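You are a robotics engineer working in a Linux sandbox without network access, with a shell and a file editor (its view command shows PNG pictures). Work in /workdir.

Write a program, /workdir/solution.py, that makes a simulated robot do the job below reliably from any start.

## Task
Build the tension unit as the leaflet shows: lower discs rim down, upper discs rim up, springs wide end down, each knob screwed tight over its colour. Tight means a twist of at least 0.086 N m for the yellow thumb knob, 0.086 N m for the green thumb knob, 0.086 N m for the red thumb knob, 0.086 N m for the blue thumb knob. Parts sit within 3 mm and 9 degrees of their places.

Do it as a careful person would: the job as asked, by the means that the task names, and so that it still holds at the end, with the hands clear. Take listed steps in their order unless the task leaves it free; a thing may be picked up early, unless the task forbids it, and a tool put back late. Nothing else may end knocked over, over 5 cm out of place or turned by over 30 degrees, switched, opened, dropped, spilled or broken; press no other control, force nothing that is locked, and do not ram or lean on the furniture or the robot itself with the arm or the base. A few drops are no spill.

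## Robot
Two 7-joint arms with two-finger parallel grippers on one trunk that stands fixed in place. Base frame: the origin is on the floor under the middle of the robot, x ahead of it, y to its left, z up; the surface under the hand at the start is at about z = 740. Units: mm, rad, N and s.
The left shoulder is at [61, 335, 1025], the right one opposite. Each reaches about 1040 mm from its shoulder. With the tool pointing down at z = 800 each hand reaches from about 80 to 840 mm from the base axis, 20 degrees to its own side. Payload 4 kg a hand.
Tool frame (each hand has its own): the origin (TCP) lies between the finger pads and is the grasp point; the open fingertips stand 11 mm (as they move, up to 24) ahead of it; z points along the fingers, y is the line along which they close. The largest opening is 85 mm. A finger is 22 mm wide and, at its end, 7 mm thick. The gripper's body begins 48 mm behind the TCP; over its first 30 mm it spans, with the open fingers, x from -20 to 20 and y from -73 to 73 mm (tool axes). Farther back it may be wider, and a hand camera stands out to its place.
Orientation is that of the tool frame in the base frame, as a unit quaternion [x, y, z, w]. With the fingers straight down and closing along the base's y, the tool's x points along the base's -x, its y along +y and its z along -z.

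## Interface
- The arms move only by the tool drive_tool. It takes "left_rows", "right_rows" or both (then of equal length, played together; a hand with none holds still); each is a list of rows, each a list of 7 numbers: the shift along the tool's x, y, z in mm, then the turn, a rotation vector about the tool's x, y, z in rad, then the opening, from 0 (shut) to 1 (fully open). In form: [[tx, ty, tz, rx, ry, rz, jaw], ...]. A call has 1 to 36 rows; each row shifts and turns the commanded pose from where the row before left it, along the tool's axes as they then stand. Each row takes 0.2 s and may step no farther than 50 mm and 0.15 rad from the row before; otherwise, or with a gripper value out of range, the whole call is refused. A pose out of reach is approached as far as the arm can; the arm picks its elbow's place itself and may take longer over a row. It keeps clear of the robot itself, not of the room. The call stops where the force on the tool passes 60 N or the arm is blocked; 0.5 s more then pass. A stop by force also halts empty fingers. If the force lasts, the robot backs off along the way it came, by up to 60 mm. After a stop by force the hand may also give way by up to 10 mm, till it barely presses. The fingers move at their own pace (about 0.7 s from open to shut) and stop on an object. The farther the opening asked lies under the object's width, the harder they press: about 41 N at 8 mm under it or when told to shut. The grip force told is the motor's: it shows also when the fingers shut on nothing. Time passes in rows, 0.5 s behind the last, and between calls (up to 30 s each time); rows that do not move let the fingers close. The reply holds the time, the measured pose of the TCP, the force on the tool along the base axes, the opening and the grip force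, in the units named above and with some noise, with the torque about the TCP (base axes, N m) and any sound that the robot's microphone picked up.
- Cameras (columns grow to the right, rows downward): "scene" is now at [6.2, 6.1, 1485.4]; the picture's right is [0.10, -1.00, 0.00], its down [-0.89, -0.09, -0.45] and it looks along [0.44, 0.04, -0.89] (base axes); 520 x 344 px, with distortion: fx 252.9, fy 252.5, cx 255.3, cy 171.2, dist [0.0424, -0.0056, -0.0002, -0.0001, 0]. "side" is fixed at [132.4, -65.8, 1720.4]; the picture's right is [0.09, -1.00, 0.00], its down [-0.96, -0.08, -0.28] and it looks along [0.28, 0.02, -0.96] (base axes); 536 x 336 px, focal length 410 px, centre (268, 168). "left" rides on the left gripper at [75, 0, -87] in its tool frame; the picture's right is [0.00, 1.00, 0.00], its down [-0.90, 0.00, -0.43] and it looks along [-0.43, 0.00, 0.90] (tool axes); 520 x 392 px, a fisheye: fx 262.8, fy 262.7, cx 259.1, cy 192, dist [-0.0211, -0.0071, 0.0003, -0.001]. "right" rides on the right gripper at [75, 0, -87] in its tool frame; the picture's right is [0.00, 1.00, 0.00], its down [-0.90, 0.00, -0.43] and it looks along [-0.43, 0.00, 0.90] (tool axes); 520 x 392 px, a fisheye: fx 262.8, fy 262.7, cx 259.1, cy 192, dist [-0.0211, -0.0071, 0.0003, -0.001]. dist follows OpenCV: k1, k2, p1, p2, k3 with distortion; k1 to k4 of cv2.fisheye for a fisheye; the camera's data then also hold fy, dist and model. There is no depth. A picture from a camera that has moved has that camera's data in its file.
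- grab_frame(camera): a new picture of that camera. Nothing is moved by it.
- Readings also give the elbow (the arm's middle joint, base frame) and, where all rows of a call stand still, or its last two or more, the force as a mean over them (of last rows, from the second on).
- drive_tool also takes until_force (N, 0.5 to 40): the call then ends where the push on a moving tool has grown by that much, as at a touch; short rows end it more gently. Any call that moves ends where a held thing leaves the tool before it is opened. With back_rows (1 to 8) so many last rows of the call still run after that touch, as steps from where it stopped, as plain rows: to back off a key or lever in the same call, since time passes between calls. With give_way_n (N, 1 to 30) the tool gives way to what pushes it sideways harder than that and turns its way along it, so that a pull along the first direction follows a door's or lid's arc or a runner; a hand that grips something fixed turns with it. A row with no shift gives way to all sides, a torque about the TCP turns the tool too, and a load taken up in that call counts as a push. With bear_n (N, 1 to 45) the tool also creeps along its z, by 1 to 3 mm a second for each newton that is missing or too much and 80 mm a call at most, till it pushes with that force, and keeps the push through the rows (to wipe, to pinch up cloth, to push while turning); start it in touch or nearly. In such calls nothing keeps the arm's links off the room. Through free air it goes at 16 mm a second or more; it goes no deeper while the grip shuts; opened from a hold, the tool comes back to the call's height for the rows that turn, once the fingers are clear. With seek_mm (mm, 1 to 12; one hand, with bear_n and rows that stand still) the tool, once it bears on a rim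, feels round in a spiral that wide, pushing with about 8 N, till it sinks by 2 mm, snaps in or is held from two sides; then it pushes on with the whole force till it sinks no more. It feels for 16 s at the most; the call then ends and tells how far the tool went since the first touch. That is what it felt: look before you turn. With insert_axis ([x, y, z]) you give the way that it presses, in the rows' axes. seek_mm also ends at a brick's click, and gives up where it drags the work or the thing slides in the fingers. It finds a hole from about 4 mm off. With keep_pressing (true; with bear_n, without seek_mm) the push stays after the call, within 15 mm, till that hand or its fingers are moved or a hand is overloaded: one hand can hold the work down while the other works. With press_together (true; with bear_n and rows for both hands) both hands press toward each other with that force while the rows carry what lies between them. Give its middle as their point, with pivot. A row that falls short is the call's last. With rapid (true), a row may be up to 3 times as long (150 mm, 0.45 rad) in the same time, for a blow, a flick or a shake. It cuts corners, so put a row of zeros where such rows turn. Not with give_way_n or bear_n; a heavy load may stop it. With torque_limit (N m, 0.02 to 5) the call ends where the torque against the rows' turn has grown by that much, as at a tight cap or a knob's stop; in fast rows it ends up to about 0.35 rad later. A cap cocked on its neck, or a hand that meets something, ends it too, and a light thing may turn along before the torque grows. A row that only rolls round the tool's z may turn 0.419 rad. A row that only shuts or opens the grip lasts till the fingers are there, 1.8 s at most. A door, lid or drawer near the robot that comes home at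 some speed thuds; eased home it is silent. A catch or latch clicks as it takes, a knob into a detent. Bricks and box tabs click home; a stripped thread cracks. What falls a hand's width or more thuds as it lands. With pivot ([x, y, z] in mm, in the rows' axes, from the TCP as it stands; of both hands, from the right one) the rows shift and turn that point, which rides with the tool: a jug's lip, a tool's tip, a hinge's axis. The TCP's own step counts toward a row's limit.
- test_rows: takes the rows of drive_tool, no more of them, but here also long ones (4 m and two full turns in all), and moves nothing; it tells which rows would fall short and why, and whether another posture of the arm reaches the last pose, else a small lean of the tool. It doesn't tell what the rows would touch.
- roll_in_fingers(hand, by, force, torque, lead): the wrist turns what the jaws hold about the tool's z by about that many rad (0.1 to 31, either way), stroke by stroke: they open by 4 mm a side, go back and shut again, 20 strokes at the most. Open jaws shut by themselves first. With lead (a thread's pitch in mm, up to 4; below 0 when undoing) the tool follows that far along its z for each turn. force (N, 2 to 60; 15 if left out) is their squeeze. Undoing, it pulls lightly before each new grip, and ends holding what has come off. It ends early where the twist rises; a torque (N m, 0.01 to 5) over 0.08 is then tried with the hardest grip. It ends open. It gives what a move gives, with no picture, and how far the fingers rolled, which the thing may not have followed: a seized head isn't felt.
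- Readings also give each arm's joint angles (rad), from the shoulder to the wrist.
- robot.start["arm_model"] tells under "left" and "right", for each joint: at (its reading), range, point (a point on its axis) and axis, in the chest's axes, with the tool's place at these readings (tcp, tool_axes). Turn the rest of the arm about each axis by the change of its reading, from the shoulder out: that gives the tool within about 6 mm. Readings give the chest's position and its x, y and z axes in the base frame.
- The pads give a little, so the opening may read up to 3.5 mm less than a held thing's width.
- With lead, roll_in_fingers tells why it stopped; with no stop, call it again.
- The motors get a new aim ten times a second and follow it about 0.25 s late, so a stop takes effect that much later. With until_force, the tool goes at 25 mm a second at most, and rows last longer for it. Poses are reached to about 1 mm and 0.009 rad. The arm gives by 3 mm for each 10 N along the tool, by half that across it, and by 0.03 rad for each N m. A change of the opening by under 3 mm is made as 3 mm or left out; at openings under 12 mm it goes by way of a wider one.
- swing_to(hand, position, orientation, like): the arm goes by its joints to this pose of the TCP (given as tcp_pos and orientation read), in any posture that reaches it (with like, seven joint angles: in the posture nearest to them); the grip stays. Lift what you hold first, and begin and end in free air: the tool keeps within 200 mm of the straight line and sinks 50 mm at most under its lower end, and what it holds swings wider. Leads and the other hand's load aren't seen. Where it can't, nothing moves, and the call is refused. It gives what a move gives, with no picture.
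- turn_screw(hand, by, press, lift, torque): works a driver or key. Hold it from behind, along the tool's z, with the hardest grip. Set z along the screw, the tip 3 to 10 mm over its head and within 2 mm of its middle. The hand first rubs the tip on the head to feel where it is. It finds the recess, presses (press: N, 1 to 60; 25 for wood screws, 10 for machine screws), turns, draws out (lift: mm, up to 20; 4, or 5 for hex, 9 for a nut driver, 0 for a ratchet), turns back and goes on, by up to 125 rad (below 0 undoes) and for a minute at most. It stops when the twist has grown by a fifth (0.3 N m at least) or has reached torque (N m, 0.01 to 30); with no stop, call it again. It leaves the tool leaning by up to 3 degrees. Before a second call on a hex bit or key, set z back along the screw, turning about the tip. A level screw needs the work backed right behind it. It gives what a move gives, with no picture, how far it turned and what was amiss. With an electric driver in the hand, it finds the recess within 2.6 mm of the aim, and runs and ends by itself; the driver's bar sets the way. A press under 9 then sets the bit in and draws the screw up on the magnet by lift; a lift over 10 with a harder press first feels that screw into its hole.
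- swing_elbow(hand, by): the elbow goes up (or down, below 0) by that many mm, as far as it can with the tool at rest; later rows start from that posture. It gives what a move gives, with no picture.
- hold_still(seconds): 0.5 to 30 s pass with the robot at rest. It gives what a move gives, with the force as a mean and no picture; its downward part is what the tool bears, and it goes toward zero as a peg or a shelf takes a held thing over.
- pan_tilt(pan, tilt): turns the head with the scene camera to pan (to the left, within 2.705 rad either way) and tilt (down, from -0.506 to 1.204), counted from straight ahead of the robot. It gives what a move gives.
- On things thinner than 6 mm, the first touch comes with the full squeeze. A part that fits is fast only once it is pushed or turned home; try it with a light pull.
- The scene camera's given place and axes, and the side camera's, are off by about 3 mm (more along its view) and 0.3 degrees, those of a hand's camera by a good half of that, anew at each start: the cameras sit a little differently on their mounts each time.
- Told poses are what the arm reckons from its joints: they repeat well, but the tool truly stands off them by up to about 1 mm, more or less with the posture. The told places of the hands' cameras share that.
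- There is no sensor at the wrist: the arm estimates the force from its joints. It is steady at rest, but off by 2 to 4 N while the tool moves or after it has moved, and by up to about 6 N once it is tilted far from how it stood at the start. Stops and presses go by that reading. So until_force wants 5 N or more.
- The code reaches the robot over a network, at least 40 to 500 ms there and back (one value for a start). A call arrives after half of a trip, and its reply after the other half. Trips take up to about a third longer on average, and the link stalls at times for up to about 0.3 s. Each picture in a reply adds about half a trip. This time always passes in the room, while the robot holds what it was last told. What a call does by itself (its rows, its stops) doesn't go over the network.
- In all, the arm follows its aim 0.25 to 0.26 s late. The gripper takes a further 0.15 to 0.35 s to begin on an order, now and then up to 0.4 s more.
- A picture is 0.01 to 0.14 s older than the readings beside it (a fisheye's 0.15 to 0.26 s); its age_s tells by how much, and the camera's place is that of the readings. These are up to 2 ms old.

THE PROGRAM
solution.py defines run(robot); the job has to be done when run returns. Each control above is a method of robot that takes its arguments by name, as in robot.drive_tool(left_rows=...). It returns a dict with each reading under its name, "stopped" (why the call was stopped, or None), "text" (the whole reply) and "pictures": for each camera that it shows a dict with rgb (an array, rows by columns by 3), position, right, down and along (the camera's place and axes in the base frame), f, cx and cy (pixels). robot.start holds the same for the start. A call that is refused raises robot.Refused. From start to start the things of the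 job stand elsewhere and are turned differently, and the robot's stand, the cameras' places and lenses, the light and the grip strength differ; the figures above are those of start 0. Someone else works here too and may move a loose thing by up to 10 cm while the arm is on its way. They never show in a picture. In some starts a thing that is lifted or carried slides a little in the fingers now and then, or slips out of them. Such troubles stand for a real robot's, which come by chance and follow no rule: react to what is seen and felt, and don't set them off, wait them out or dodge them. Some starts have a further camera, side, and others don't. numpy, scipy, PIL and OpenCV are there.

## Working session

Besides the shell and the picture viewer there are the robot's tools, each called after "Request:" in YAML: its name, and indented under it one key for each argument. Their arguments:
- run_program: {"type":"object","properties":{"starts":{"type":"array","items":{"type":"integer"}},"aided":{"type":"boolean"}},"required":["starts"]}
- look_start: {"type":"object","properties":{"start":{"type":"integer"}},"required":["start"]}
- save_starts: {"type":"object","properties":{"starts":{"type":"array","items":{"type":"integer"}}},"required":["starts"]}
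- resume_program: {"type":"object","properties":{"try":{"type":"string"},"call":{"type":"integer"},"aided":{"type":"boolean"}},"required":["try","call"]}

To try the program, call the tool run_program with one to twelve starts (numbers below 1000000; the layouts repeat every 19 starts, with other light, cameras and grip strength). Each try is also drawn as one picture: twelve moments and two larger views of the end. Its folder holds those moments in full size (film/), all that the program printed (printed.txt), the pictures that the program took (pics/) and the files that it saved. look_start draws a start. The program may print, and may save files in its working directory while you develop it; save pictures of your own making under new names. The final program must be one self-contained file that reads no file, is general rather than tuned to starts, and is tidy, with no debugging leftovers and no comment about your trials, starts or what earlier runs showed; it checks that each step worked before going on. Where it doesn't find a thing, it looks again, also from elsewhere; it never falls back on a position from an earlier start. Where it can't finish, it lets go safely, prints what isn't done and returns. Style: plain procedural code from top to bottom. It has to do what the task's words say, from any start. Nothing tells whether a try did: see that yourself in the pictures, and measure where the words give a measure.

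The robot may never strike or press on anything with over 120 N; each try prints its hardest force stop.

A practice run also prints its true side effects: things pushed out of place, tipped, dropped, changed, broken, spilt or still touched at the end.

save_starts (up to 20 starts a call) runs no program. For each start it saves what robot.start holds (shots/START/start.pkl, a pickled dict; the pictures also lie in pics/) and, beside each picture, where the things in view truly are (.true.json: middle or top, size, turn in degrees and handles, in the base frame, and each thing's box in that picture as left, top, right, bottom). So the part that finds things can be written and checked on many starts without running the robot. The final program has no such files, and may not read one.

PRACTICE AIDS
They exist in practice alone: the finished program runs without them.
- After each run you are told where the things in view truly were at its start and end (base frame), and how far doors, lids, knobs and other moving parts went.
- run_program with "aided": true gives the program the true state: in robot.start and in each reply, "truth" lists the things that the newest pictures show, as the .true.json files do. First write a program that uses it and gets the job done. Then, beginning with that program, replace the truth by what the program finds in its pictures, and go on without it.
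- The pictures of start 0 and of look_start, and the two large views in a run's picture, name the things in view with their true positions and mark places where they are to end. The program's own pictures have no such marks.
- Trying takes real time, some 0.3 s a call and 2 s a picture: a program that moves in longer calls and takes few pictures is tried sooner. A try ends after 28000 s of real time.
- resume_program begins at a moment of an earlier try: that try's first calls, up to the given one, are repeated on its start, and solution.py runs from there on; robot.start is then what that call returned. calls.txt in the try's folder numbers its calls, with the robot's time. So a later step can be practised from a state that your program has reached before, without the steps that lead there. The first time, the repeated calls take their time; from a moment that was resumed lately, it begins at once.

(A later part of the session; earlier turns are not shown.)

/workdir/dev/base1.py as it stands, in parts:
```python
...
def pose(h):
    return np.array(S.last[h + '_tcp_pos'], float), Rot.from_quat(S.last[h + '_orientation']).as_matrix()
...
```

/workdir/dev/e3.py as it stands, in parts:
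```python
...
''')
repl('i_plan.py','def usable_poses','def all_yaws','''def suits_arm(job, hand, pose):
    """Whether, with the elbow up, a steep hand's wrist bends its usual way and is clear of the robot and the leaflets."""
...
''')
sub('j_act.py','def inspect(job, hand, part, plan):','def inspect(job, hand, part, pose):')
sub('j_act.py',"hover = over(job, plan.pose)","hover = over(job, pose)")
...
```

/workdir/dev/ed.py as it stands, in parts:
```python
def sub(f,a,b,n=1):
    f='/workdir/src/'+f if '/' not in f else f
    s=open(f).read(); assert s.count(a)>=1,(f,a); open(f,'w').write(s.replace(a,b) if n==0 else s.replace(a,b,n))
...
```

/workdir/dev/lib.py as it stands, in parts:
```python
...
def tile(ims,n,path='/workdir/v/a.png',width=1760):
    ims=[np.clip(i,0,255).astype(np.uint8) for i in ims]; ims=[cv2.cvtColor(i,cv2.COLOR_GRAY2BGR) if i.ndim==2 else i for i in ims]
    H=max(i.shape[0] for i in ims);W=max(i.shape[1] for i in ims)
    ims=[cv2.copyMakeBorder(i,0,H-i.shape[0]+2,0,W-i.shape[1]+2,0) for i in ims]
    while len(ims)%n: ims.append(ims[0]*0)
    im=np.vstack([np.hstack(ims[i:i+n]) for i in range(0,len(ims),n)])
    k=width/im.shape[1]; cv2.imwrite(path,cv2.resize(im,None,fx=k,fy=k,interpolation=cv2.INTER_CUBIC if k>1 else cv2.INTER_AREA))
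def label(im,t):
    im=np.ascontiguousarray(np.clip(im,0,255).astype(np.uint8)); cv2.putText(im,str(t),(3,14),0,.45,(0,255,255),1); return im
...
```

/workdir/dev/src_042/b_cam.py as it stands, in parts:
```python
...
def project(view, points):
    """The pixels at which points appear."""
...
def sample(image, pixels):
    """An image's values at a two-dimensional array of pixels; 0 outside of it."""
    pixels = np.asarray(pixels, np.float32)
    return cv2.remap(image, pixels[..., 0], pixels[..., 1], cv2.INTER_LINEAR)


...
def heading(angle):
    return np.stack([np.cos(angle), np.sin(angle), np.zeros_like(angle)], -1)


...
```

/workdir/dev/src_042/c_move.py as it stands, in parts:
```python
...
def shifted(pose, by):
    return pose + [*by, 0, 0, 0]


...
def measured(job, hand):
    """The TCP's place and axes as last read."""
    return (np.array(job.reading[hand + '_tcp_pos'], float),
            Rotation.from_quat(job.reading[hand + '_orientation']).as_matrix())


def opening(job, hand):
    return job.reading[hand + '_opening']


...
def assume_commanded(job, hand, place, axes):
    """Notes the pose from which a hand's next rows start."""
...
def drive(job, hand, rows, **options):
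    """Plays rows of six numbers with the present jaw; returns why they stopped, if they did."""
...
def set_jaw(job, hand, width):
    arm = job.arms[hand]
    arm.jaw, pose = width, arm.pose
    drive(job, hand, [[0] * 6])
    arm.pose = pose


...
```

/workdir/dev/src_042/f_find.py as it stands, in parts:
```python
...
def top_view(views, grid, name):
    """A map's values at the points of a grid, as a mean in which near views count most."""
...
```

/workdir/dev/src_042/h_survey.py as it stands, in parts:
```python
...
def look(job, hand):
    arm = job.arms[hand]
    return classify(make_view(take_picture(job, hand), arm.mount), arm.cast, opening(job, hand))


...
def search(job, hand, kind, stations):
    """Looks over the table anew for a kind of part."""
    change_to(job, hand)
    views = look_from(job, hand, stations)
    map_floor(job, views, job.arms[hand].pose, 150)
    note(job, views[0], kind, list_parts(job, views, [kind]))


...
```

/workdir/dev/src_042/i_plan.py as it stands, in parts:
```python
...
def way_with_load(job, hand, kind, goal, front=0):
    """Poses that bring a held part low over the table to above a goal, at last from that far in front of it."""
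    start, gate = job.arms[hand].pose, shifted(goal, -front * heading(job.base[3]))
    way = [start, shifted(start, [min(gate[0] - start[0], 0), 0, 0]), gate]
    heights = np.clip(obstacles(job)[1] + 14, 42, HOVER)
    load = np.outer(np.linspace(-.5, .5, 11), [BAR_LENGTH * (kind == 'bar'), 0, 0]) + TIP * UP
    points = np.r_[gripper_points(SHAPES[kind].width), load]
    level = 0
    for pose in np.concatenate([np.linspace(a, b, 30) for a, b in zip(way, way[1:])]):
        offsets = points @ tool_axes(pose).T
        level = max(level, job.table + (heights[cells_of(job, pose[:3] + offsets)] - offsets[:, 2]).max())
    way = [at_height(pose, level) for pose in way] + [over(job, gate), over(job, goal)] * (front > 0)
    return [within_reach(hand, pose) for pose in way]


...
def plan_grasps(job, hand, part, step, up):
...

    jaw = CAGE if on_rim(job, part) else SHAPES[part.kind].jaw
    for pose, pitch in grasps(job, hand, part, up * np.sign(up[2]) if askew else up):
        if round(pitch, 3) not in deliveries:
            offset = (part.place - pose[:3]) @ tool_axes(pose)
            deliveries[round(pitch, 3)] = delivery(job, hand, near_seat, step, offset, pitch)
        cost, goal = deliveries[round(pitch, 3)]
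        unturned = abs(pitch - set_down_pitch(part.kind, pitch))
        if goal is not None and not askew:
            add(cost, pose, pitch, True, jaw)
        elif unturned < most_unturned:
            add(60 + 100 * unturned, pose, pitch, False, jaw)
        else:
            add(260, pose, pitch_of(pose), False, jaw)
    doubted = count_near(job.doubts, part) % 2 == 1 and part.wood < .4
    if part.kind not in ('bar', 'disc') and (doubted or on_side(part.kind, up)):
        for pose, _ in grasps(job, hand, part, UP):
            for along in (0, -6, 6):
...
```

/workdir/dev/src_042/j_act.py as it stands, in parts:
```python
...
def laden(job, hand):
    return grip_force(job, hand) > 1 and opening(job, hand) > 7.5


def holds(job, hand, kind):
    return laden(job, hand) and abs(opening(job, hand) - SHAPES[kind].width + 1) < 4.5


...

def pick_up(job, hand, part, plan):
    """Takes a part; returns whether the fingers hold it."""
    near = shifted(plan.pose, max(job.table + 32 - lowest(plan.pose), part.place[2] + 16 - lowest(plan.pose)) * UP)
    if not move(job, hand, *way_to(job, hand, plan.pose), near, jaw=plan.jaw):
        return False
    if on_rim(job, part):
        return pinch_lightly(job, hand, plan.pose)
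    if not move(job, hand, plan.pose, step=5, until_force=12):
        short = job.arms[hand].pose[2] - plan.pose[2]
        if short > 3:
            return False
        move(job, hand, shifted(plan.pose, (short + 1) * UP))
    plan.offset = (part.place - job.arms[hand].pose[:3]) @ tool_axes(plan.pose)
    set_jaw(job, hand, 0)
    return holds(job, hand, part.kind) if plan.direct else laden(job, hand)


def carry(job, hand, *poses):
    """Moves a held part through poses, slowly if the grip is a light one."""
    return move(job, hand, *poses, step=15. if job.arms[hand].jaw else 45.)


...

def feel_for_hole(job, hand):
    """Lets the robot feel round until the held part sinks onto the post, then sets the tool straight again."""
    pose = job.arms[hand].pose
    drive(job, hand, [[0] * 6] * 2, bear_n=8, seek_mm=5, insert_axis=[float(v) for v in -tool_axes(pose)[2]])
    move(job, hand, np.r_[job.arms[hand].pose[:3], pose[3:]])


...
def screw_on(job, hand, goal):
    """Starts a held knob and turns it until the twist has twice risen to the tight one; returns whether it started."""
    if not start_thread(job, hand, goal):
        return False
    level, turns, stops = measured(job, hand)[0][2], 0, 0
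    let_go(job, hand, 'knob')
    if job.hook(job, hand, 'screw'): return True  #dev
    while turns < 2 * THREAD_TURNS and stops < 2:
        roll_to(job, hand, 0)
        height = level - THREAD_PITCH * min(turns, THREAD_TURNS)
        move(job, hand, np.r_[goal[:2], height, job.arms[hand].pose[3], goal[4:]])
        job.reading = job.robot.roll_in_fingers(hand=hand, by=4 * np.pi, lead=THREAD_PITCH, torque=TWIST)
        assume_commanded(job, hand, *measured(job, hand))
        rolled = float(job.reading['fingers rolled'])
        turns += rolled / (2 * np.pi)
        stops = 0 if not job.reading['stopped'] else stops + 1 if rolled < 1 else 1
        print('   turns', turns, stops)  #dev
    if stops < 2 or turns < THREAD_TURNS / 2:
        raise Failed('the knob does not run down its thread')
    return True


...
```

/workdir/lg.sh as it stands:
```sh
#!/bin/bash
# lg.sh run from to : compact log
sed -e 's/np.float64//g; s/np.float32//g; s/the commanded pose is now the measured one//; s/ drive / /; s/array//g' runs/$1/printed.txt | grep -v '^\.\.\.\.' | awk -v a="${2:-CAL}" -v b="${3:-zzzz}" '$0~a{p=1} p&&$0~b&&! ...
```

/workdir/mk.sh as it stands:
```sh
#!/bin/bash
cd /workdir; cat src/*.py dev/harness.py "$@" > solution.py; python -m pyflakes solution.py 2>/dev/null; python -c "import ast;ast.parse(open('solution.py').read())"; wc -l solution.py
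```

```bash
cd /workdir; python - <<'E'
import glob,re
for f in sorted(glob.glob('runs/0[2-4]*/printed.txt')):
    if int(f[5:8])<23: continue
    step=None; L=open(f).read().split('\n'); ev=[]; fit=None
    def flush():
        if ev and (sum(e.startswith('roll') for e in ev)>1 or any(e.startswith('seek') for e in ev)): print(f[5:-12],step,fit,ev)
    for l in L:
        if l.startswith('STEP') or l.startswith('ALL') or l.startswith('Not'):
            flush(); step=l; ev=[]
        if step and 'knob' in step:
            if l.startswith('   fit'): fit=re.findall(r'\[[^]]*\]',l)[1]
            if 'seek_mm' in l:
                m=re.search(r'first touch: (\[[^]]*\])',l); ev.append('seek'+(m.group(1) if m else '?'))
            if 'torque_limit' in l: ev.append('roll')
            if 'set down' in l: ev.append('SETDOWN')
            if 'DROP' in l: ev.append('DROP')
            if l.startswith('   turns') : ev.append('t%.1f'%float(l.split()[1]))
n=0
for f in sorted(glob.glob('runs/0[2-4]*/printed.txt')):
    if int(f[5:8])<23: continue
    for l in open(f):
        if re.match('   fit (red|green|blue|yellow|spring)',l):
            a=[float(x) for x in re.findall(r'\[([^]]*)\]',l)[1].split()]
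            if 0.5<a[2]<1: print(f[5:-12],l[:80].rstrip())
E
```

```text
023_start21 STEP knob at red [0. 0. 1.] ['seek[-0.2, 0.2, -1.3]', 'roll', 't2.0', 't4.0', 't5.5', 't5.5']
023_start24 STEP knob at red [0. 0. 1.] ['seek[-0.3, -0.4, 0.0]', 'roll', 't2.0', 't4.0', 't5.2', 't5.2']
023_start24 STEP knob at blue [0.   0.2  0.98] ['seek[-0.6, -0.7, -0.8]', 'roll', 't2.0', 't4.0', 't5.2', 't5.2']
023_start25 STEP knob at yellow [0. 0. 1.] ['seek[-1.1, -0.1, 0.2]', 'roll', 't2.0', 't4.0', 't5.6', 't5.6']
023_start30 STEP knob at yellow [-0.05 -0.37  0.93] ['roll', 'seek[0.0, 0.9, -0.2]', 'roll', 't2.0', 't4.0', 't5.4', 't5.5']
023_start30 STEP knob at red [0. 0. 1.] ['seek[-0.4, -0.1, -0.6]', 'roll', 't2.0', 't4.0', 't5.5', 't5.5']
023_start30 STEP knob at blue [0. 0. 1.] ['seek[-0.4, 0.2, -0.4]', 'roll', 't2.0', 't4.0', 't5.4', 't5.4']
036_start33 STEP knob at yellow [0. 0. 1.] ['seek[-0.9, 0.7, 0.2]', 'roll', 't2.0', 't4.0', 't5.6', 't5.6']
036_start41 STEP knob at blue [0. 0. 1.] ['seek[-0.3, 0.5, -0.5]', 'roll', 't2.0', 't4.0', 't5.4', 't5.4']
036_start47 STEP knob at blue [0. 0. 1.] ['seek[0.1, 0.4, -0.2]', 'roll', 't2.0', 't4.0', 't5.5', 't5.5']
036_start49 STEP knob at blue [0. 0. 1.] ['seek[-0.1, 0.2, -1.6]', 'roll', 't2.0', 't4.0', 't5.5', 't5.5']
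041_start52 STEP knob at yellow [0. 0. 1.] ['seek[-0.3, 0.4, -0.7]', 'roll', 't2.0', 't4.0', 't5.5', 't5.5']
041_start57 STEP knob at yellow [0. 0. 1.] ['seek[-2.5, -0.1, -1.4]', 'roll', 't2.0', 't4.0', 't5.3', 't5.3']
041_start57 STEP knob at red [0. 0. 1.] ['seek[-0.4, -0.1, -0.4]', 'roll', 't2.0', 't4.0', 't5.3', 't5.3']
042_start62 STEP knob at yellow [0. 0. 1.] ['SETDOWN', 'SETDOWN', 'seek[-0.2, 0.1, -0.3]', 'roll', 't2.0', 't4.0', 't5.5', 't5.5']
042_start62 STEP knob at green [0. 0. 1.] ['seek[-0.3, 0.7, 0.1]', 'roll', 't2.0', 't4.0', 't5.5', 't5.5']
042_start62 STEP knob at red [0. 0. 1.] ['seek[-0.2, -0.1, -0.4]', 'roll', 't2.0', 't4.0', 't5.2', 't5.2']
042_start62 STEP knob at blue [0. 0. 1.] ['seek[-0.6, -1.0, 0.2]', 'roll', 't2.0', 't4.0', 't5.3', 't5.3']
042_start64 STEP knob at red [-0.1  -0.16  0.98] ['roll', 'seek[9.6, -4.4, -2.3]', 'roll', 'seek[5.1, -0.1, -4.1]', 'roll', 't0.1', 't0.1']
042_start68 STEP knob at yellow [-0.07 -0.33  0.94] ['roll', 'seek[0.9, 0.0, -1.1]', 'roll', 't2.0', 't3.4', 't5.4', 't5.4', 't5.4']
042_start69 STEP knob at blue [0.02 0.15 0.99] ['seek[-0.4, -0.3, -0.3]', 'roll', 't2.0', 't4.0', 't5.4', 't5.4']
042_start72 STEP knob at yellow [0. 0. 1.] ['seek[0.0, 0.7, 0.4]', 'roll', 't2.0', 't4.0', 't5.5', 't5.5']
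042_start73 STEP knob at red [0. 0. 1.] ['seek[-0.7, 1.9, -1.9]', 'roll', 't2.0', 't4.0', 't5.5', 't5.5']
023_start24    fit yellow [ 448.02 -159.98  757.06] [0.02 0.19 0.98] misfit 0.118 moved [-0.
023_start24    fit blue [ 395.63 -159.88  758.04] [0.   0.2  0.98] misfit 0.110 moved [ 1.
023_start26    fit spring [ 569.5  -137.2   758.12] [0.   0.16 0.99] misfit 0.026 moved [-0.
023_start26    fit red [ 617.88 -223.3   752.95] [-0.06 -0.24  0.97] misfit 0.016 moved [0.3
023_start30    fit yellow [ 453.51 -112.48  753.03] [-0.05 -0.37  0.93] misfit 0.018 moved [
030_start17    fit spring [472.42 124.93 749.74] [ 0.19 -0.15  0.97] misfit 0.189 moved [ 5.
030_start18    fit yellow [464.32 -55.26 750.02] [0.01 0.15 0.99] misfit 0.031 moved [-2.42
031_start3    fit spring [517.89 189.72 750.37] [-0.22 -0.01  0.98] misfit 0.218 moved [ 4.
031_start8    fit spring [673.71 177.45 757.71] [-0.23  0.18  0.96] misfit 0.131 moved [1.2
033_start14    fit spring [420.86 101.15 758.48] [0.35 0.01 0.94] misfit 0.195 moved [2.4  1
033_start3    fit spring [516.8  319.59 757.55] [0.38 0.01 0.93] misfit 0.240 moved [0.92 0
033_start8    fit spring [ 759.47 -108.11  758.16] [-0.15  0.01  0.99] misfit 0.023 moved [
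034_start11    fit yellow [ 452.86 -112.32  753.93] [ 0.   -0.38  0.93] misfit 0.013 moved [
036_start40    fit spring [422.53 -22.59 750.78] [-0.35 -0.12  0.93] misfit 0.144 moved [ 4.
036_start40    fit spring [423.91 -20.72 750.54] [-0.21  0.19  0.96] misfit 0.145 moved [ 1.
036_start41    fit spring [522.09 161.65 750.55] [ 0.37 -0.08  0.92] misfit 0.148 moved [ 4.
036_start41    fit spring [521.34 161.83 749.9 ] [ 0.24 -0.01  0.97] misfit 0.144 moved [ 1.
036_start45    fit red [ 618.17 -223.18  752.4 ] [-0.01 -0.38  0.93] misfit 0.014 moved [ 0.
036_start49    fit yellow [ 451.83 -110.94  753.78] [ 0.02 -0.36  0.93] misfit 0.017 moved [
041_start57    fit spring [ 444.26 -193.41  757.58] [-0.02  0.15  0.99] misfit 0.020 moved [
042_start64    fit red [ 618.38 -223.76  751.93] [-0.1  -0.16  0.98] misfit 0.015 moved [ 0.
042_start68    fit yellow [ 452.4  -113.34  752.19] [-0.07 -0.33  0.94] misfit 0.025 moved [
042_start69    fit blue [ 437.04 -177.52  758.04] [0.02 0.15 0.99] misfit 0.028 moved [-0.03
```

```bash
cd /workdir; sed -n 1,5p runs/042_start63/printed.txt | cut -c1-200; python - <<'E'
import re
s=open('/workdir/runs/042_start63/printed.txt').read()
i=s.find('#147 '); print(s[i:i+700])
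E
cat > solution.py <<'E'
import numpy as np
from scipy.spatial.transform import Rotation
def run(robot):
    r = robot.start
    p = np.array(r['left_tcp_pos']); R = Rotation.from_quat(r['left_orientation']).as_matrix()
    up = (np.array([0, 0, 32.]) @ R).tolist()
    rows = [up + [0, 0, 0, 0], [0] * 7]
    d = np.array([58, 165, 0.]) / 5
    for i in range(5):
        rows.append((d @ R).tolist() + [0, 0, -.1, 0]); R = R @ Rotation.from_rotvec([0, 0, -.1]).as_matrix()
    r = robot.drive_tool(left_rows=rows + [[0] * 7] * 4)
    print(r['t'], r['left_tcp_pos'], r['stopped'], r['left_opening'])
    for i in range(10):
        r = robot.grab_frame(camera='scene' if i % 2 else 'left')
        print(r.get('t'), [(x['name'][:9], x['centre'], x['tilt']) for x in r.get('truth', []) if 'spring' in x['name'] or 'yellow' in x['name']], [l for l in r['text'].split('\n') if 'heard' in l])
E
```

```text
   #1 t=3.9 drive r n=14  [289.1, -590.1, 1009.1] yaw -1.445 z(-0.000 0.003) op 85.3 g 0.0 F [0.0, -0.6, 0.9] Tz -0.13 q [-0.74  0.14  0.13  1.84 -0.02  1.17  2.57] 
   #2 t=7.3 drive l n=14  [290.1, 589.9, 1010.7] yaw 1.445 z(-0.000 -0.003) op 85.3 g 0.1 F [-0.5, 0.1, 1.7] Tz -0.2 q [-1.85  0.64 -1.62  1.8   0.65  1.41  1.8 ] 
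   #3 t=12.3 drive r n=22  [460.9, 202.8, 853.5] yaw -1.273 z(0.002 -0.001) op 85.3 g 0.0 F [-0.8, 0.3, 0.9] Tz -0.22 q [ 0.82  1.06 -0.34  0.77  0.3   1.34  0.81] 
   #4 pic right t=None
   #5 t=15.7 drive r n=13  [466.5, 143.1, 889.5] yaw -0.138 z(-0.002 0.002) op 85.3 g 0.1 F [-0.7, -0.2, 0.3] Tz -0.13 q [ 0.63  0.95 -0.58  0.98  0.48  1.32  1.89] 
#147 t=299.1 drive l n=1  [328.2, -3.9, 774.7] yaw -0.780 z(0.003 0.001) op 14.0 g 42.1 F [-0.8, 0.4, 2.2] Tz 0.09 q [ 0.22  1.08 -1.17  1.89  1.18  1.08  2.02] 
   #148 t=300.8 drive l n=15  [375.0, 130.7, 806.1] yaw -0.374 z(0.003 -0.005) op 0.0 g 33.6 F [-1.4, -1.2, 0.0] Tz 0.23 q [-0.18  0.94 -1.2   2.06  1.1   1.    1.9 ] ['stopped in row 7 (left hand): the held thing left the tool; the commanded pose is now the measured one']
LOST [375.   130.7  806.1   -0.37   0.    -0.  ]
   #149 t=302.8 drive l n=7  [374.4, 170.9, 939.9] yaw -0.178 z(0.004 -0.000) op 85.3 g 0.1 F [-1.3, 0.4, 1.0] Tz 0.0 q [-0.46  0.7  -1.47  1.94  0.75  1.23  2.04] ['heard: thud, thud, thud, thud']
   #150 pic left 
```

Request:
resume_program:
  try: "042_start63"
  call: 147
  aided: true

```text
start 63: the program ran to its end; ended at 303 s after 11 calls; force stops 0; side effects: none; picture: runs/044_start63/film.png
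truly, at the start (base frame, mm): eyelet bar middle [342.0, 168.0, 750.0], turned -107.0 degrees; tension disc middle [314.0, 388.0, 758.0], turned 105.0 degrees; tension disc middle [301.0, 437.0, 761.0], turned 105.0 degrees; tension spring middle [329.0, -5.0, 757.0], turned -89.0 degrees; tension disc middle [364.0, 401.0, 758.0], turned 105.0 degrees; tension disc middle [352.0, 450.0, 761.0], turned 105.0 degrees; tension spring middle [381.0, -4.0, 757.0], turned -89.0 degrees; tension disc middle [415.0, 414.0, 758.0], turned 105.0 degrees; tension disc middle [402.0, 463.0, 761.0], turned 105.0 degrees; tension spring middle [433.0, -3.0, 757.0], turned -89.0 degrees; tension disc middle [465.0, 427.0, 758.0], turned 105.0 degrees; tension disc middle [452.0, 476.0, 761.0], turned 105.0 degrees; tension spring middle [485.0, -1.0, 757.0], turned -89.0 degrees; yellow thumb knob middle [416.0, 119.0, 749.0], turned -108.0 degrees; green thumb knob middle [274.0, 258.0, 749.0], turned -20.0 degrees; red thumb knob middle [676.0, 2.0, 749.0], turned -81.0 degrees
truly, at the end (base frame, mm): eyelet bar middle [496.0, 190.0, 778.0], turned -90.0 degrees; tension disc middle [467.0, 269.0, 775.0], turned -3.0 degrees; tension disc middle [467.0, 268.0, 780.0], turned -5.0 degrees; tension spring middle [287.0, 77.0, 746.0], turned -43.0 degrees; tension disc middle [467.0, 216.0, 775.0], turned 84.0 degrees; tension disc middle [467.0, 216.0, 780.0], turned -3.0 degrees; tension spring middle [381.0, -4.0, 757.0], turned -89.0 degrees; tension disc middle [467.0, 165.0, 775.0], turned -7.0 degrees; tension disc middle [467.0, 165.0, 780.0], turned -9.0 degrees; tension spring middle [467.0, 269.0, 788.0], turned -63.0 degrees; tension disc middle [467.0, 113.0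, 775.0], turned -93.0 degrees; tension disc middle [467.0, 113.0, 780.0], turned 66.0 degrees; tension spring middle [467.0, 217.0, 788.0], turned -93.0 degrees; yellow thumb knob middle [341.0, 183.0, 749.0], turned -108.0 degrees; green thumb knob middle [274.0, 258.0, 749.0], turned -20.0 degrees; red thumb knob middle [676.0, 2.0, 749.0], turned -81.0 degrees
300.9 [374.8, 127.5, 806.7] stopped in row 7 (left hand): the held thing left the tool; the commanded pose is now the measured one 0.0
None [('tension s', [287.0, 77.0, 746.0], 95), ('tension s', [381.0, -4.0, 757.0], 0), ('tension s', [467.0, 269.0, 788.0], 0), ('tension s', [467.0, 217.0, 788.0], 0), ('yellow th', [371.0, 157.0, 749.0], 0)] []
None [('tension s', [287.0, 77.0, 746.0], 95), ('tension s', [381.0, -4.0, 757.0], 0), ('tension s', [467.0, 269.0, 788.0], 0), ('tension s', [467.0, 217.0, 788.0], 0), ('yellow th', [367.0, 160.0, 749.0], 0)] []
None [('tension s', [287.0, 77.0, 746.0], 95), ('tension s', [381.0, -4.0, 757.0], 0), ('tension s', [467.0, 269.0, 788.0], 0), ('tension s', [467.0, 217.0, 788.0], 0), ('yellow th', [340.0, 183.0, 750.0], 3)] []
None [('tension s', [287.0, 77.0, 746.0], 95), ('tension s', [381.0, -4.0, 757.0], 0), ('tension s', [467.0, 269.0, 788.0], 0), ('tension s', [467.0, 217.0, 788.0], 0), ('yellow th', [341.0, 183.0, 749.0], 0)] []
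None [('tension s', [287.0, 77.0, 746.0], 95), ('tension s', [381.0, -4.0, 757.0], 0), ('tension s', [467.0, 269.0, 788.0], 0), ('tension s', [467.0, 217.0, 788.0], 0), ('yellow th', [341.0, 183.0, 749.0], 0)] []
None [('tension s', [287.0, 77.0, 746.0], 95), ('tension s', [381.0, -4.0, 757.0], 0), ('tension s', [467.0, 269.0, 788.0], 0), ('tension s', [467.0, 217.0, 788.0], 0), ('yellow th', [341.0, 183.0, 749.0], 0)] []
None [('tension s', [287.0, 77.0, 746.0], 95), ('tension s', [381.0, -4.0, 757.0], 0), ('tension s', [467.0, 269.0, 788.0], 0), ('tension s', [467.0, 217.0, 788.0], 0), ('yellow th', [341.0, 183.0, 749.0], 0)] []
None [('tension s', [287.0, 77.0, 746.0], 95), ('tension s', [381.0, -4.0, 757.0], 0), ('tension s', [467.0, 269.0, 788.0], 0), ('tension s', [467.0, 217.0, 788.0], 0), ('yellow th', [341.0, 183.0, 749.0], 0)] []
None [('tension s', [287.0, 77.0, 746.0], 95), ('tension s', [381.0, -4.0, 757.0], 0), ('tension s', [467.0, 269.0, 788.0], 0), ('tension s', [467.0, 217.0, 788.0], 0), ('yellow th', [341.0, 183.0, 749.0], 0)] []
None [('tension s', [287.0, 77.0, 746.0], 95), ('tension s', [381.0, -4.0, 757.0], 0), ('tension s', [467.0, 269.0, 788.0], 0), ('tension s', [467.0, 217.0, 788.0], 0), ('yellow th', [341.0, 183.0, 749.0], 0)] []
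```

```bash
cd /workdir/dev; python - <<'E'
from ed import *
sub('i_plan.py', '''    """Poses that bring a held part low over the table to above a goal, at last from that far in front of it."""
    start, gate = job.arms[hand].pose, shifted(goal, -front * heading(job.base[3]))
    way = [start, shifted(start, [min(gate[0] - start[0], 0), 0, 0]), gate]
''', '''    """Poses that bring a held part to above a goal, at last from that far in front of it. They keep low and
    away from the table's edge and the base, so that a part that slips can be taken up again."""
    start, gate = job.arms[hand].pose, shifted(goal, -front * heading(job.base[3]))
    way = [start, shifted(start, [gate[0] - start[0], 0, 0]), gate]
''')
sub('i_plan.py', "        if goal is not None and not askew:\n", "        if goal is not None and (up[2] == 1 or part.kind in ('bar', 'spring')):\n")
sub('j_act.py', "step=15. if job.arms[hand].jaw else 45.)", "step=15. if job.arms[hand].jaw else 32.)")
sub('j_act.py', '''def pick_up(job, hand, part, plan):
''', '''def held_midway(job, hand, bar):
    """Whether the hand camera shows the gripped bar reaching out on both sides of the fingers."""
    along = np.linspace([18, -18], [42, -60], 20)[..., None] * heading(job.arms[hand].pose[3])
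    view = look(job, hand)
    print('   midway', sample(view.maps['floor'], project(view, bar.place + UP * SHAPES['bar'].height / 2 + along)).mean(0), sample(view.maps['seen'], project(view, bar.place + UP * SHAPES['bar'].height / 2 + along)).mean(0))  #dev
    return top_view([view], bar.place + UP * SHAPES['bar'].height / 2 + along, 'floor').mean(0).max() < .4


def pick_up(job, hand, part, plan):
''')
sub('j_act.py', '''    set_jaw(job, hand, 0)
    return holds(job, hand, part.kind) if plan.direct else laden(job, hand)
''', '''    set_jaw(job, hand, 0)
    gripped = holds(job, hand, part.kind) if plan.direct else laden(job, hand)
    return gripped and (part.kind != 'bar' or held_midway(job, hand, part))
''')
sub('j_act.py', '''            feel_for_hole(job, hand)
        drive(job, hand, [[0, 0, 1.5, 0, 0, 0]])
''', '''            feel_for_hole(job, hand)
        if np.linalg.norm(arm.pose[:2] - goal[:2]) > 4:
            return False
        drive(job, hand, [[0, 0, 1.5, 0, 0, 0]])
''')
sub('j_act.py', '''        assume_commanded(job, hand, *measured(job, hand))
        rolled =''', '''        assume_commanded(job, hand, *measured(job, hand))
        if opening(job, hand) < SHAPES['knob'].width:
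            return False
        rolled =''')
sub('j_act.py', '''"""Starts a held knob and turns it until the twist has twice risen to the tight one; returns whether it started."""''',
 '''"""Starts a held knob and turns it until the twist has twice risen to the tight one; returns whether it is on."""''')
E
cd ..; grep -n "askew" src/*.py; cat dev/sc1.py dev/sc2.py dev/sc3.py dev/sc4.py
```

```text
src/i_plan.py:136:    askew = part.kind == 'disc' and abs(up[2]) < 1
src/i_plan.py:148:    for pose, pitch in grasps(job, hand, part, up * np.sign(up[2]) if askew else up):
src/i_plan.py:195:            askew = abs(plan.pitch - pitch)
src/i_plan.py:196:            rest = abs(np.cos(askew)) * shape.height / 2 + abs(np.sin(askew)) * shape.width / 2
src/i_plan.py:204:                    options.append((cost + 100 * askew + 3 * crowded + awkward, pose, place))

# scenario: forced drops
_rng = None; _count = {}
def _drop(job, hand, step):
    _count[step.name] = _count.get(step.name, 0) + 1
    if _count[step.name] > 1 or _rng.random() > {'bar': .5, 'disc': .45, 'spring': .4}.get(step.kind, .4): return None
    return float(_rng.choice([40, 40, 5])) if _rng.random() < .4 else float(_rng.uniform(.1, .7))
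DEV.update(drop=_drop, noscrew=True)
_run1 = run
def run(robot):
    global _rng
    _rng = np.random.default_rng(int(robot.start['pictures']['scene']['rgb'].sum())); _run1(robot)
DEV.update(dots=0)
def _run(robot):
    job = _mini(robot, base=(567., 240, 768, 0)); job.table = 740.; hand = 'left'
    park(job, 'right')
    for yaw, pitches in ((1.5, (0, -.6, -.9, -1.0, -1.1, -1.15, -1.2, -1.25, -1.3, -1.4, .3, .45, .6, .75, .9)), (1.2, (-1.1, -1.2, -1.3)), (1.9, (-1.1, -1.2, -1.3))):
        for pitch in pitches:
            pose = make_pose([440, 170 if pitch <= 0 else 330, 790], yaw, pitch); pose = shifted(pose, (740 - lowest(pose)) * UP)
            move(job, hand, at_height(job.arms[hand].pose, 860), at_height(pose, 860), shifted(pose, 28 * UP), jaw=14, rest=2)
            for _ in range(2): lower_gently(job, hand, shifted(pose, -12 * UP), 9)
            print('RES yaw %.1f pitch %.2f model %.1f touch %.1f' % (yaw, pitch, pose[2] - 740, measured(job, hand)[0][2] - 740), np.arccos(-measured(job, hand)[1][2, 2]).round(3))
            if pitch == -1.3 and yaw == 1.5: take_picture(job, 'scene'); take_picture(job, 'side') if 'side' in robot.start['pictures'] else 0
    move(job, hand, at_height(job.arms[hand].pose, 880))
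    print(('.' * 100 + '\n') * 22)

# scenario: drop one kind of part over the table again and again
_home = bring_home; _n = [0]
def bring_home(job, hand, step, plan):
    if not plan.direct: return False
    _n[0] += 1; print('STOOD', _n[0])
    if _n[0] % 6 == 0: return _home(job, hand, step, plan)
    p = job.base[:3] + [_rng.uniform(-110, -70), _rng.uniform(-70, 70), 0]; p[2] = job.table + 60
    pose = job.arms[hand].pose
    goal = make_pose(p, wrist_yaw(hand, p, _rng.uniform(1, 2.5)), -.9)
    move(job, hand, over(job, pose), over(job, goal), goal); set_jaw(job, hand, 45)
    return False
_steps = make_steps
def make_steps(colours):
    s = _steps(colours); return [s[9], s[10], s[13]]
DEV.update(noscrew=True, dots=0)
start_thread = lambda job, hand, goal: True
_run1 = run
def run(robot):
    global _rng
    _rng = np.random.default_rng(int(robot.start['pictures']['scene']['rgb'].sum())); _run1(robot)
    print(('.' * 100 + '\n') * 22)
def run(robot):
    spy = _Spy(robot)
    job = SimpleNamespace(robot=spy, reading=robot.start, table=NOMINAL_TABLE, hand=None, arms={}, steps=None,
                          strictness=1., parts=[], foreign=[], doubts=[], vacant=[], missed=[])
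    for hand in HANDS:
        job.arms[hand] = SimpleNamespace(jaw=FULL_OPENING)
        assume_commanded(job, hand, *measured(job, hand))
    job.base = find_base(job)
    park(job, 'right')
    for hand in ('right', 'left'):
        change_to(job, hand)
        for ahead, aside, height, roll, pitch in CLOSE_STATIONS + WIDE_STATIONS[hand]:
            point = np.array([job.base[0] + ahead, job.base[1] + SIDE[hand] * aside, job.table + height])
            travel(job, hand, make_pose(point, wrist_yaw(hand, point, roll), pitch), jaw=FULL_OPENING, rest=1)
    park(job, 'left')
```

```bash
cd /workdir; cat > dev/sc5.py <<'E'

# scenario: the bar only
_steps = make_steps
def make_steps(colours):
    return _steps(colours)[:1]
E
./mk.sh dev/sc5.py
```

```text
1539 solution.py
```

Request:
run_program:
  starts: [71,64,3,12]

```text
start 71: the program ran to its end; ended at 83 s after 41 calls; force stops 0; side effects: none; picture: runs/045_start71/film.png
truly, at the start (base frame, mm): eyelet bar middle [370.0, 120.0, 750.0], turned -66.0 degrees; tension disc middle [334.0, 300.0, 758.0], turned 107.0 degrees; tension disc middle [320.0, 348.0, 761.0], turned 107.0 degrees; tension spring middle [334.0, -45.0, 757.0], turned -94.0 degrees; tension disc middle [384.0, 315.0, 758.0], turned 107.0 degrees; tension disc middle [370.0, 363.0, 761.0], turned 107.0 degrees; tension spring middle [385.0, -49.0, 757.0], turned -94.0 degrees; tension disc middle [434.0, 330.0, 758.0], turned 107.0 degrees; tension disc middle [419.0, 378.0, 761.0], turned 107.0 degrees; tension spring middle [437.0, -52.0, 757.0], turned -94.0 degrees; tension disc middle [484.0, 345.0, 758.0], turned 107.0 degrees; tension disc middle [469.0, 393.0, 761.0], turned 107.0 degrees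; tension spring middle [489.0, -56.0, 757.0], turned -94.0 degrees; yellow thumb knob middle [435.0, -118.0, 757.0], turned 52.0 degrees; green thumb knob middle [276.0, 54.0, 749.0], turned -143.0 degrees; red thumb knob middle [609.0, -112.0, 749.0], turned 108.0 degrees
truly, at the end (base frame, mm): eyelet bar middle [496.0, 141.0, 778.0], turned -90.0 degrees; tension disc middle [334.0, 300.0, 758.0], turned 107.0 degrees; tension disc middle [320.0, 348.0, 761.0], turned 107.0 degrees; tension spring middle [334.0, -45.0, 757.0], turned -94.0 degrees; tension disc middle [384.0, 315.0, 758.0], turned 107.0 degrees; tension disc middle [370.0, 363.0, 761.0], turned 107.0 degrees; tension spring middle [385.0, -49.0, 757.0], turned -94.0 degrees; tension disc middle [434.0, 330.0, 758.0], turned 107.0 degrees; tension disc middle [419.0, 378.0, 761.0], turned 107.0 degrees; tension disc middle [484.0, 345.0, 758.0], turned 107.0 degrees; tension disc middle [469.0, 393.0, 761.0], turned 107.0 degrees; yellow thumb knob middle [435.0, -118.0, 757.0], turned 52.0 degrees; green thumb knob middle [276.0, 54.0, 749.0], turned -143.0 degrees; red thumb knob middle [609.0, -112.0, 749.0], turned 108.0 degrees; blue thumb knob middle [382.0, -99.0, 757.0], turned -94.0 degrees; small brown carton back bottom flap middle [296.0, -545.0, 750.0], turned to 0.0 degrees (shut 90.0, open 0.0)
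truly, parts that move: small brown carton back bottom flap turns from 90 (shut) to 0 (open) degrees: 0 at the start, 0 to 0 on the way, 0 at the end
1) op 19.9 g 0.1 F [1.7, -0.5, -1.3] Tz -0.02 q [ 0.04  0.81 -0.59  1.72  0.59  0.8   0.66] 
ALL DONE
   #41 t=82.8 drive l n=19  [289.6, 589.8, 1009.9] yaw 1.449 z(0.003 0.003) op 19.9 g 0.1 F [1.2, -1.3, -2.9] Tz -0.07 q [-1.54  0.21 -0.82  1.82  0.17  1.18  2.36] 
cpu 12.9
....................................................................................................
....................................................................................................
....................................................................................................
....................................................................................................
....................................................................................................
....................................................................................................
....................................................................................................
....................................................................................................
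....................................................................................................
....................................................................................................
....................................................................................................
....................................................................................................
....................................................................................................
....................................................................................................
....................................................................................................
....................................................................................................
....................................................................................................
....................................................................................................
....................................................................................................
....................................................................................................
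....................................................................................................
....................................................................................................

start 64: the program ran to its end; ended at 95 s after 42 calls; force stops 0; side effects: none; picture: runs/045_start64/film.png
truly, at the start (base frame, mm): eyelet bar middle [381.0, 238.0, 750.0], turned -83.0 degrees; tension disc middle [450.0, 265.0, 758.0], turned 77.0 degrees; tension disc middle [462.0, 313.0, 761.0], turned 77.0 degrees; tension spring middle [466.0, -130.0, 757.0], turned -94.0 degrees; tension disc middle [501.0, 253.0, 758.0], turned 77.0 degrees; tension disc middle [512.0, 301.0, 761.0], turned 77.0 degrees; tension spring middle [518.0, -134.0, 757.0], turned -94.0 degrees; tension disc middle [552.0, 241.0, 758.0], turned 77.0 degrees; tension disc middle [563.0, 289.0, 761.0], turned 77.0 degrees; tension spring middle [570.0, -138.0, 757.0], turned -94.0 degrees; tension disc middle [602.0, 229.0, 758.0], turned 77.0 degrees; tension disc middle [614.0, 277.0, 761.0], turned 77.0 degrees; tension spring middle [621.0, -142.0, 757.0], turned -94.0 degrees; yellow thumb knob middle [566.0, -188.0, 757.0], turned -94.0 degrees; green thumb knob middle [458.0, -56.0, 749.0], turned 164.0 degrees; red thumb knob middle [618.0, -224.0, 753.0], turned -94.0 degrees
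truly, at the end (base frame, mm): eyelet bar middle [595.0, 40.0, 778.0], turned -90.0 degrees; tension disc middle [450.0, 265.0, 758.0], turned 77.0 degrees; tension disc middle [462.0, 313.0, 761.0], turned 77.0 degrees; tension spring middle [466.0, -130.0, 757.0], turned -94.0 degrees; tension disc middle [501.0, 253.0, 758.0], turned 77.0 degrees; tension disc middle [512.0, 301.0, 761.0], turned 77.0 degrees; tension spring middle [518.0, -134.0, 757.0], turned -94.0 degrees; tension disc middle [552.0, 241.0, 758.0], turned 77.0 degrees; tension disc middle [563.0, 289.0, 761.0], turned 77.0 degrees; tension spring middle [570.0, -138.0, 757.0], turned -94.0 degrees; tension disc middle [602.0, 229.0, 758.0], turned 77.0 degrees; tension disc middle [614.0, 277.0, 761.0], turned 77.0 degrees; tension spring middle [621.0, -142.0, 757.0], turned -94.0 degrees; yellow thumb knob middle [566.0, -188.0, 757.0], turned -94.0 degrees; green thumb knob middle [458.0, -56.0, 749.0], turned 164.0 degrees; red thumb knob middle [618.0, -224.0, 753.0], turned -94.0 degrees
01) op 19.9 g 0.0 F [0.0, -0.9, 1.2] Tz -0.11 q [ 0.46  0.95 -0.07  1.18  0.07  1.02  1.03] 
ALL DONE
   #42 t=95.1 drive l n=22  [288.5, 589.7, 1010.3] yaw 1.446 z(-0.000 -0.003) op 19.9 g 0.0 F [0.4, -1.1, 1.2] Tz 0.06 q [-0.7   0.13  0.18  1.84 -0.03  1.17  2.58] 
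cpu 13.6
....................................................................................................
....................................................................................................
....................................................................................................
....................................................................................................
....................................................................................................
....................................................................................................
....................................................................................................
....................................................................................................
....................................................................................................
....................................................................................................
....................................................................................................
....................................................................................................
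....................................................................................................
....................................................................................................
....................................................................................................
....................................................................................................
....................................................................................................
....................................................................................................
....................................................................................................
....................................................................................................
....................................................................................................
....................................................................................................

start 3: the program ran to its end; ended at 89 s after 42 calls; force stops 0; side effects: none; picture: runs/045_start3/film.png
truly, at the start (base frame, mm): eyelet bar middle [463.0, 543.0, 750.0], turned 177.0 degrees; tension disc middle [462.0, 404.0, 758.0], turned 95.0 degrees; tension disc middle [457.0, 454.0, 761.0], turned 95.0 degrees; tension spring middle [453.0, 43.0, 757.0], turned -91.0 degrees; tension disc middle [513.0, 409.0, 758.0], turned 95.0 degrees; tension disc middle [509.0, 458.0, 761.0], turned 95.0 degrees; tension spring middle [505.0, 43.0, 757.0], turned -91.0 degrees; tension disc middle [565.0, 413.0, 758.0], turned 95.0 degrees; tension disc middle [561.0, 463.0, 761.0], turned 95.0 degrees; tension spring middle [557.0, 42.0, 757.0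], turned -91.0 degrees; tension disc middle [617.0, 418.0, 758.0], turned 95.0 degrees; tension disc middle [613.0, 468.0, 761.0], turned 95.0 degrees; tension spring middle [609.0, 42.0, 757.0], turned -91.0 degrees; yellow thumb knob middle [556.0, -8.0, 757.0], turned -91.0 degrees; green thumb knob middle [423.0, 131.0, 749.0], turned -167.0 degrees; red thumb knob middle [683.0, -13.0, 749.0], turned 131.0 degrees
truly, at the end (base frame, mm): eyelet bar middle [595.0, 240.0, 778.0], turned 90.0 degrees; tension disc middle [462.0, 404.0, 758.0], turned 95.0 degrees; tension disc middle [457.0, 454.0, 761.0], turned 95.0 degrees; tension disc middle [513.0, 409.0, 758.0], turned 95.0 degrees; tension disc middle [509.0, 458.0, 761.0], turned 95.0 degrees; tension disc middle [565.0, 413.0, 758.0], turned 95.0 degrees; tension disc middle [561.0, 463.0, 761.0], turned 95.0 degrees; tension disc middle [617.0, 418.0, 758.0], turned 95.0 degrees; tension disc middle [613.0, 468.0, 761.0], turned 95.0 degrees; yellow thumb knob middle [556.0, -8.0, 757.0], turned -91.0 degrees; green thumb knob middle [423.0, 131.0, 749.0], turned -167.0 degrees; red thumb knob middle [683.0, -13.0, 749.0], turned 131.0 degrees; blue thumb knob middle [504.0, -7.0, 757.0], turned -91.0 degrees; guide bridge middle [432.0, 675.0, 748.0], turned -87.0 degrees; small brown carton back bottom flap middle [396.0, -445.0, 750.0], turned to 0.0 degrees (shut 90.0, open 0.0); knurled thumb nut middle [527.0, 595.0, 747.0], turned -90.0 degrees
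truly, parts that move: small brown carton back bottom flap turns from 90 (shut) to 0 (open) degrees: 0 at the start, 0 to 0 on the way, 0 at the end
0) op 19.9 g 0.1 F [0.2, -0.5, 1.6] Tz -0.15 q [ 0.2   0.81  0.07  1.48 -0.07  0.85  1.46] 
ALL DONE
   #42 t=88.6 drive l n=18  [290.7, 591.1, 1009.5] yaw 1.439 z(0.004 -0.005) op 19.9 g 0.1 F [-0.5, -0.7, 0.1] Tz -0.07 q [-0.62  0.14  0.27  1.84 -0.04  1.17  2.61] 
cpu 13.1
....................................................................................................
....................................................................................................
....................................................................................................
....................................................................................................
....................................................................................................
....................................................................................................
....................................................................................................
....................................................................................................
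....................................................................................................
....................................................................................................
....................................................................................................
....................................................................................................
....................................................................................................
....................................................................................................
....................................................................................................
....................................................................................................
....................................................................................................
....................................................................................................
....................................................................................................
....................................................................................................
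....................................................................................................
....................................................................................................

start 12: the program ran to its end; ended at 87 s after 42 calls; force stops 0; side effects: none; picture: runs/045_start12/film.png
truly, at the start (base frame, mm): eyelet bar middle [340.0, 320.0, 750.0], turned 91.0 degrees; tension disc middle [404.0, 239.0, 758.0], turned 98.0 degrees; tension disc middle [398.0, 289.0, 761.0], turned 98.0 degrees; tension spring middle [395.0, -120.0, 757.0], turned -100.0 degrees; tension disc middle [456.0, 246.0, 758.0], turned 98.0 degrees; tension disc middle [449.0, 296.0, 761.0], turned 98.0 degrees; tension spring middle [446.0, -129.0, 757.0], turned -100.0 degrees; tension disc middle [507.0, 253.0, 758.0], turned 98.0 degrees; tension disc middle [501.0, 303.0, 761.0], turned 98.0 degrees; tension spring middle [497.0, -138.0, 757.0], turned -100.0 degrees; tension disc middle [559.0, 260.0, 758.0], turned 98.0 degrees; tension disc middle [552.0, 310.0, 761.0], turned 98.0 degrees; tension spring middle [548.0, -147.0, 757.0], turned -100.0 degrees; yellow thumb knob middle [488.0, -176.0, 757.0], turned 28.0 degrees; green thumb knob middle [318.0, -121.0, 749.0], turned 127.0 degrees; red thumb knob middle [682.0, -213.0, 749.0], turned -153.0 degrees
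truly, at the end (base frame, mm): eyelet bar middle [545.0, 40.0, 778.0], turned 90.0 degrees; tension disc middle [404.0, 239.0, 758.0], turned 98.0 degrees; tension disc middle [398.0, 289.0, 761.0], turned 98.0 degrees; tension spring middle [395.0, -120.0, 757.0], turned -100.0 degrees; tension disc middle [456.0, 246.0, 758.0], turned 98.0 degrees; tension disc middle [449.0, 296.0, 761.0], turned 98.0 degrees; tension spring middle [446.0, -129.0, 757.0], turned -100.0 degrees; tension disc middle [507.0, 253.0, 758.0], turned 98.0 degrees; tension disc middle [501.0, 303.0, 761.0], turned 98.0 degrees; tension spring middle [497.0, -138.0, 757.0], turned -100.0 degrees; tension disc middle [559.0, 260.0, 758.0], turned 98.0 degrees; tension disc middle [552.0, 310.0, 761.0], turned 98.0 degrees; tension spring middle [548.0, -147.0, 757.0], turned -100.0 degrees; yellow thumb knob middle [488.0, -176.0, 757.0], turned 28.0 degrees; green thumb knob middle [318.0, -121.0, 749.0], turned 127.0 degrees; red thumb knob middle [682.0, -213.0, 749.0], turned -153.0 degrees
-0.001) op 20.1 g 0.1 F [0.9, -0.6, 2.0] Tz 0.0 q [ 0.42  0.87 -0.21  1.38  0.2   0.91  0.89] 
ALL DONE
   #42 t=87.0 drive l n=21  [289.8, 589.5, 1009.9] yaw 1.445 z(0.002 0.001) op 20.1 g 0.1 F [2.1, -1.1, 0.8] Tz 0.25 q [-0.81  0.13  0.04  1.84 -0.01  1.17  2.55] 
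cpu 13.2
....................................................................................................
....................................................................................................
....................................................................................................
....................................................................................................
....................................................................................................
....................................................................................................
....................................................................................................
....................................................................................................
....................................................................................................
....................................................................................................
....................................................................................................
....................................................................................................
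....................................................................................................
....................................................................................................
....................................................................................................
....................................................................................................
....................................................................................................
....................................................................................................
....................................................................................................
....................................................................................................
....................................................................................................
....................................................................................................
```

```bash
cd /workdir; grep -h "midway\|MISSED" runs/045_*/printed.txt; W=170 ./lg.sh 045_start71 "STEP" | sed 's/ q \[[^]]*\]//' | tail -14;  W=170 ./lg.sh 042_start71 "STEP" "STEP lower" | sed 's/ q \[[^]]*\]//' | tail -12; cd dev; python - <<'E'
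from lib import *
import glob
ims=[]
for r in ('045_start71','045_start64','045_start3'):
    f=sorted(glob.glob(f'/workdir/runs/{r}/pics/*.png'))[-1]; ims.append(label(cv2.imread(f),r))
tile(ims,3,width=1560)
E
```

```text
   midway [0.03 0.13] [0.8 1. ]
   midway [0.04 0.09] [0.83 1.  ]
   midway [0.02 0.08] [0.77 1.  ]
   midway [0.05 0.08] [0.9 1. ]
   bar [392.58  70.97 751.38 350.95 165.95 750.64] 103.71187231038544
   plan namespace(cost=(6.867404425935341), pose=([371.76, 118.46, 767.01,   1.98,   0.  ,   0.  ]), pitch=(0.0), offset=([ 0.,  0., 21.]), up=([ 0.,  0., -1.]), direct=T
   #34 t=67.2 l n=4  [371.7, 118.1, 795.8] yaw 1.981 z(-0.006 -0.001) op 26.0 g 0.1 F [-0.4, 1.0, -1.3] Tz -0.05 
   #35 t=69.0 l n=6 {'until_force': 12} [372.4, 118.2, 767.0] yaw 1.981 z(-0.006 -0.001) op 26.0 g 0.0 F [2.0, -0.5, -1.8] Tz 0.04 q [ 0.3   0.68 -0.4   2.07  0.54  0.49 
   #36 t=70.4 l n=1  [372.5, 118.2, 767.3] yaw 1.981 z(-0.004 0.001) op 12.0 g 24.9 F [2.0, -0.3, -1.4] Tz 0.05 
   #37 pic left t=None
   midway [0.05 0.08] [0.9 1. ]
   #38 t=75.3 l n=20  [496.8, 139.0, 816.6] yaw 1.578 z(0.001 -0.001) op 12.0 g 24.9 F [-0.1, -0.5, -2.0] Tz 0.04 
   #39 t=76.9 l n=5 {'until_force': 8} [497.0, 139.1, 795.4] yaw 1.571 z(0.001 -0.001) op 12.0 g 24.8 F [0.3, 0.0, -0.8] Tz 0.11 q [ 0.04  0.8  -0.59  1.72  0.59  0.81  0
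   #40 t=78.4 l n=1  [497.3, 139.3, 794.7] yaw 1.571 z(0.001 -0.001) op 19.9 g 0.1 F [1.7, -0.5, -1.3] Tz -0.02 
ALL DONE
   #41 t=82.8 l n=19  [289.6, 589.8, 1009.9] yaw 1.449 z(0.003 0.003) op 19.9 g 0.1 F [1.2, -1.3, -2.9] Tz -0.07 
cpu 12.9

   #309 t=1212.8 l n=7  [467.5, 61.6, 826.5] yaw 1.889 z(-0.000 -0.007) op 32.8 g 0.0 F [1.3, -0.3, -2.2] Tz -0.04 
   #310 t=1213.6 l n=1  [468.6, 60.9, 825.7] yaw 1.885 z(-0.002 -0.006) op 32.8 g 0.0 F [1.2, 1.2, -2.4] Tz -0.06 
   #311 t=1258.7 roll_ l n=0 {'by': 12.566370614359172, 'lead': 1.0, 'torque': 0.14} [467.2, 61.5, 824.8] yaw 0.138 z(-0.004 0.006) op 36.8 g 0.1 F [1.0, -0.9, -1.2] Tz -
   turns 5.366545526115619 1
   #312 t=1260.6 l n=5  [467.2, 61.1, 825.1] yaw 2.119 z(-0.007 0.004) op 32.8 g 0.1 F [0.9, -1.4, -1.4] Tz -0.11 
   #313 t=1261.4 l n=1  [468.7, 60.6, 825.1] yaw 2.118 z(-0.005 0.003) op 32.8 g 0.1 F [0.4, -2.2, -1.5] Tz -0.18 
   #314 t=1273.1 roll_ l n=0 {'by': 12.566370614359172, 'lead': 1.0, 'torque': 0.14} [468.1, 60.7, 825.1] yaw 2.109 z(0.000 -0.000) op 37.2 g 0.2 F [0.1, -2.1, -0.6] Tz -
   turns 5.369251160148181 2
ALL DONE
   #315 t=1277.2 l n=17  [291.8, 590.8, 1010.2] yaw 1.442 z(0.001 -0.002) op 33.2 g 0.2 F [1.5, -1.2, -0.6] Tz -0.15 
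cpu 47.7
```

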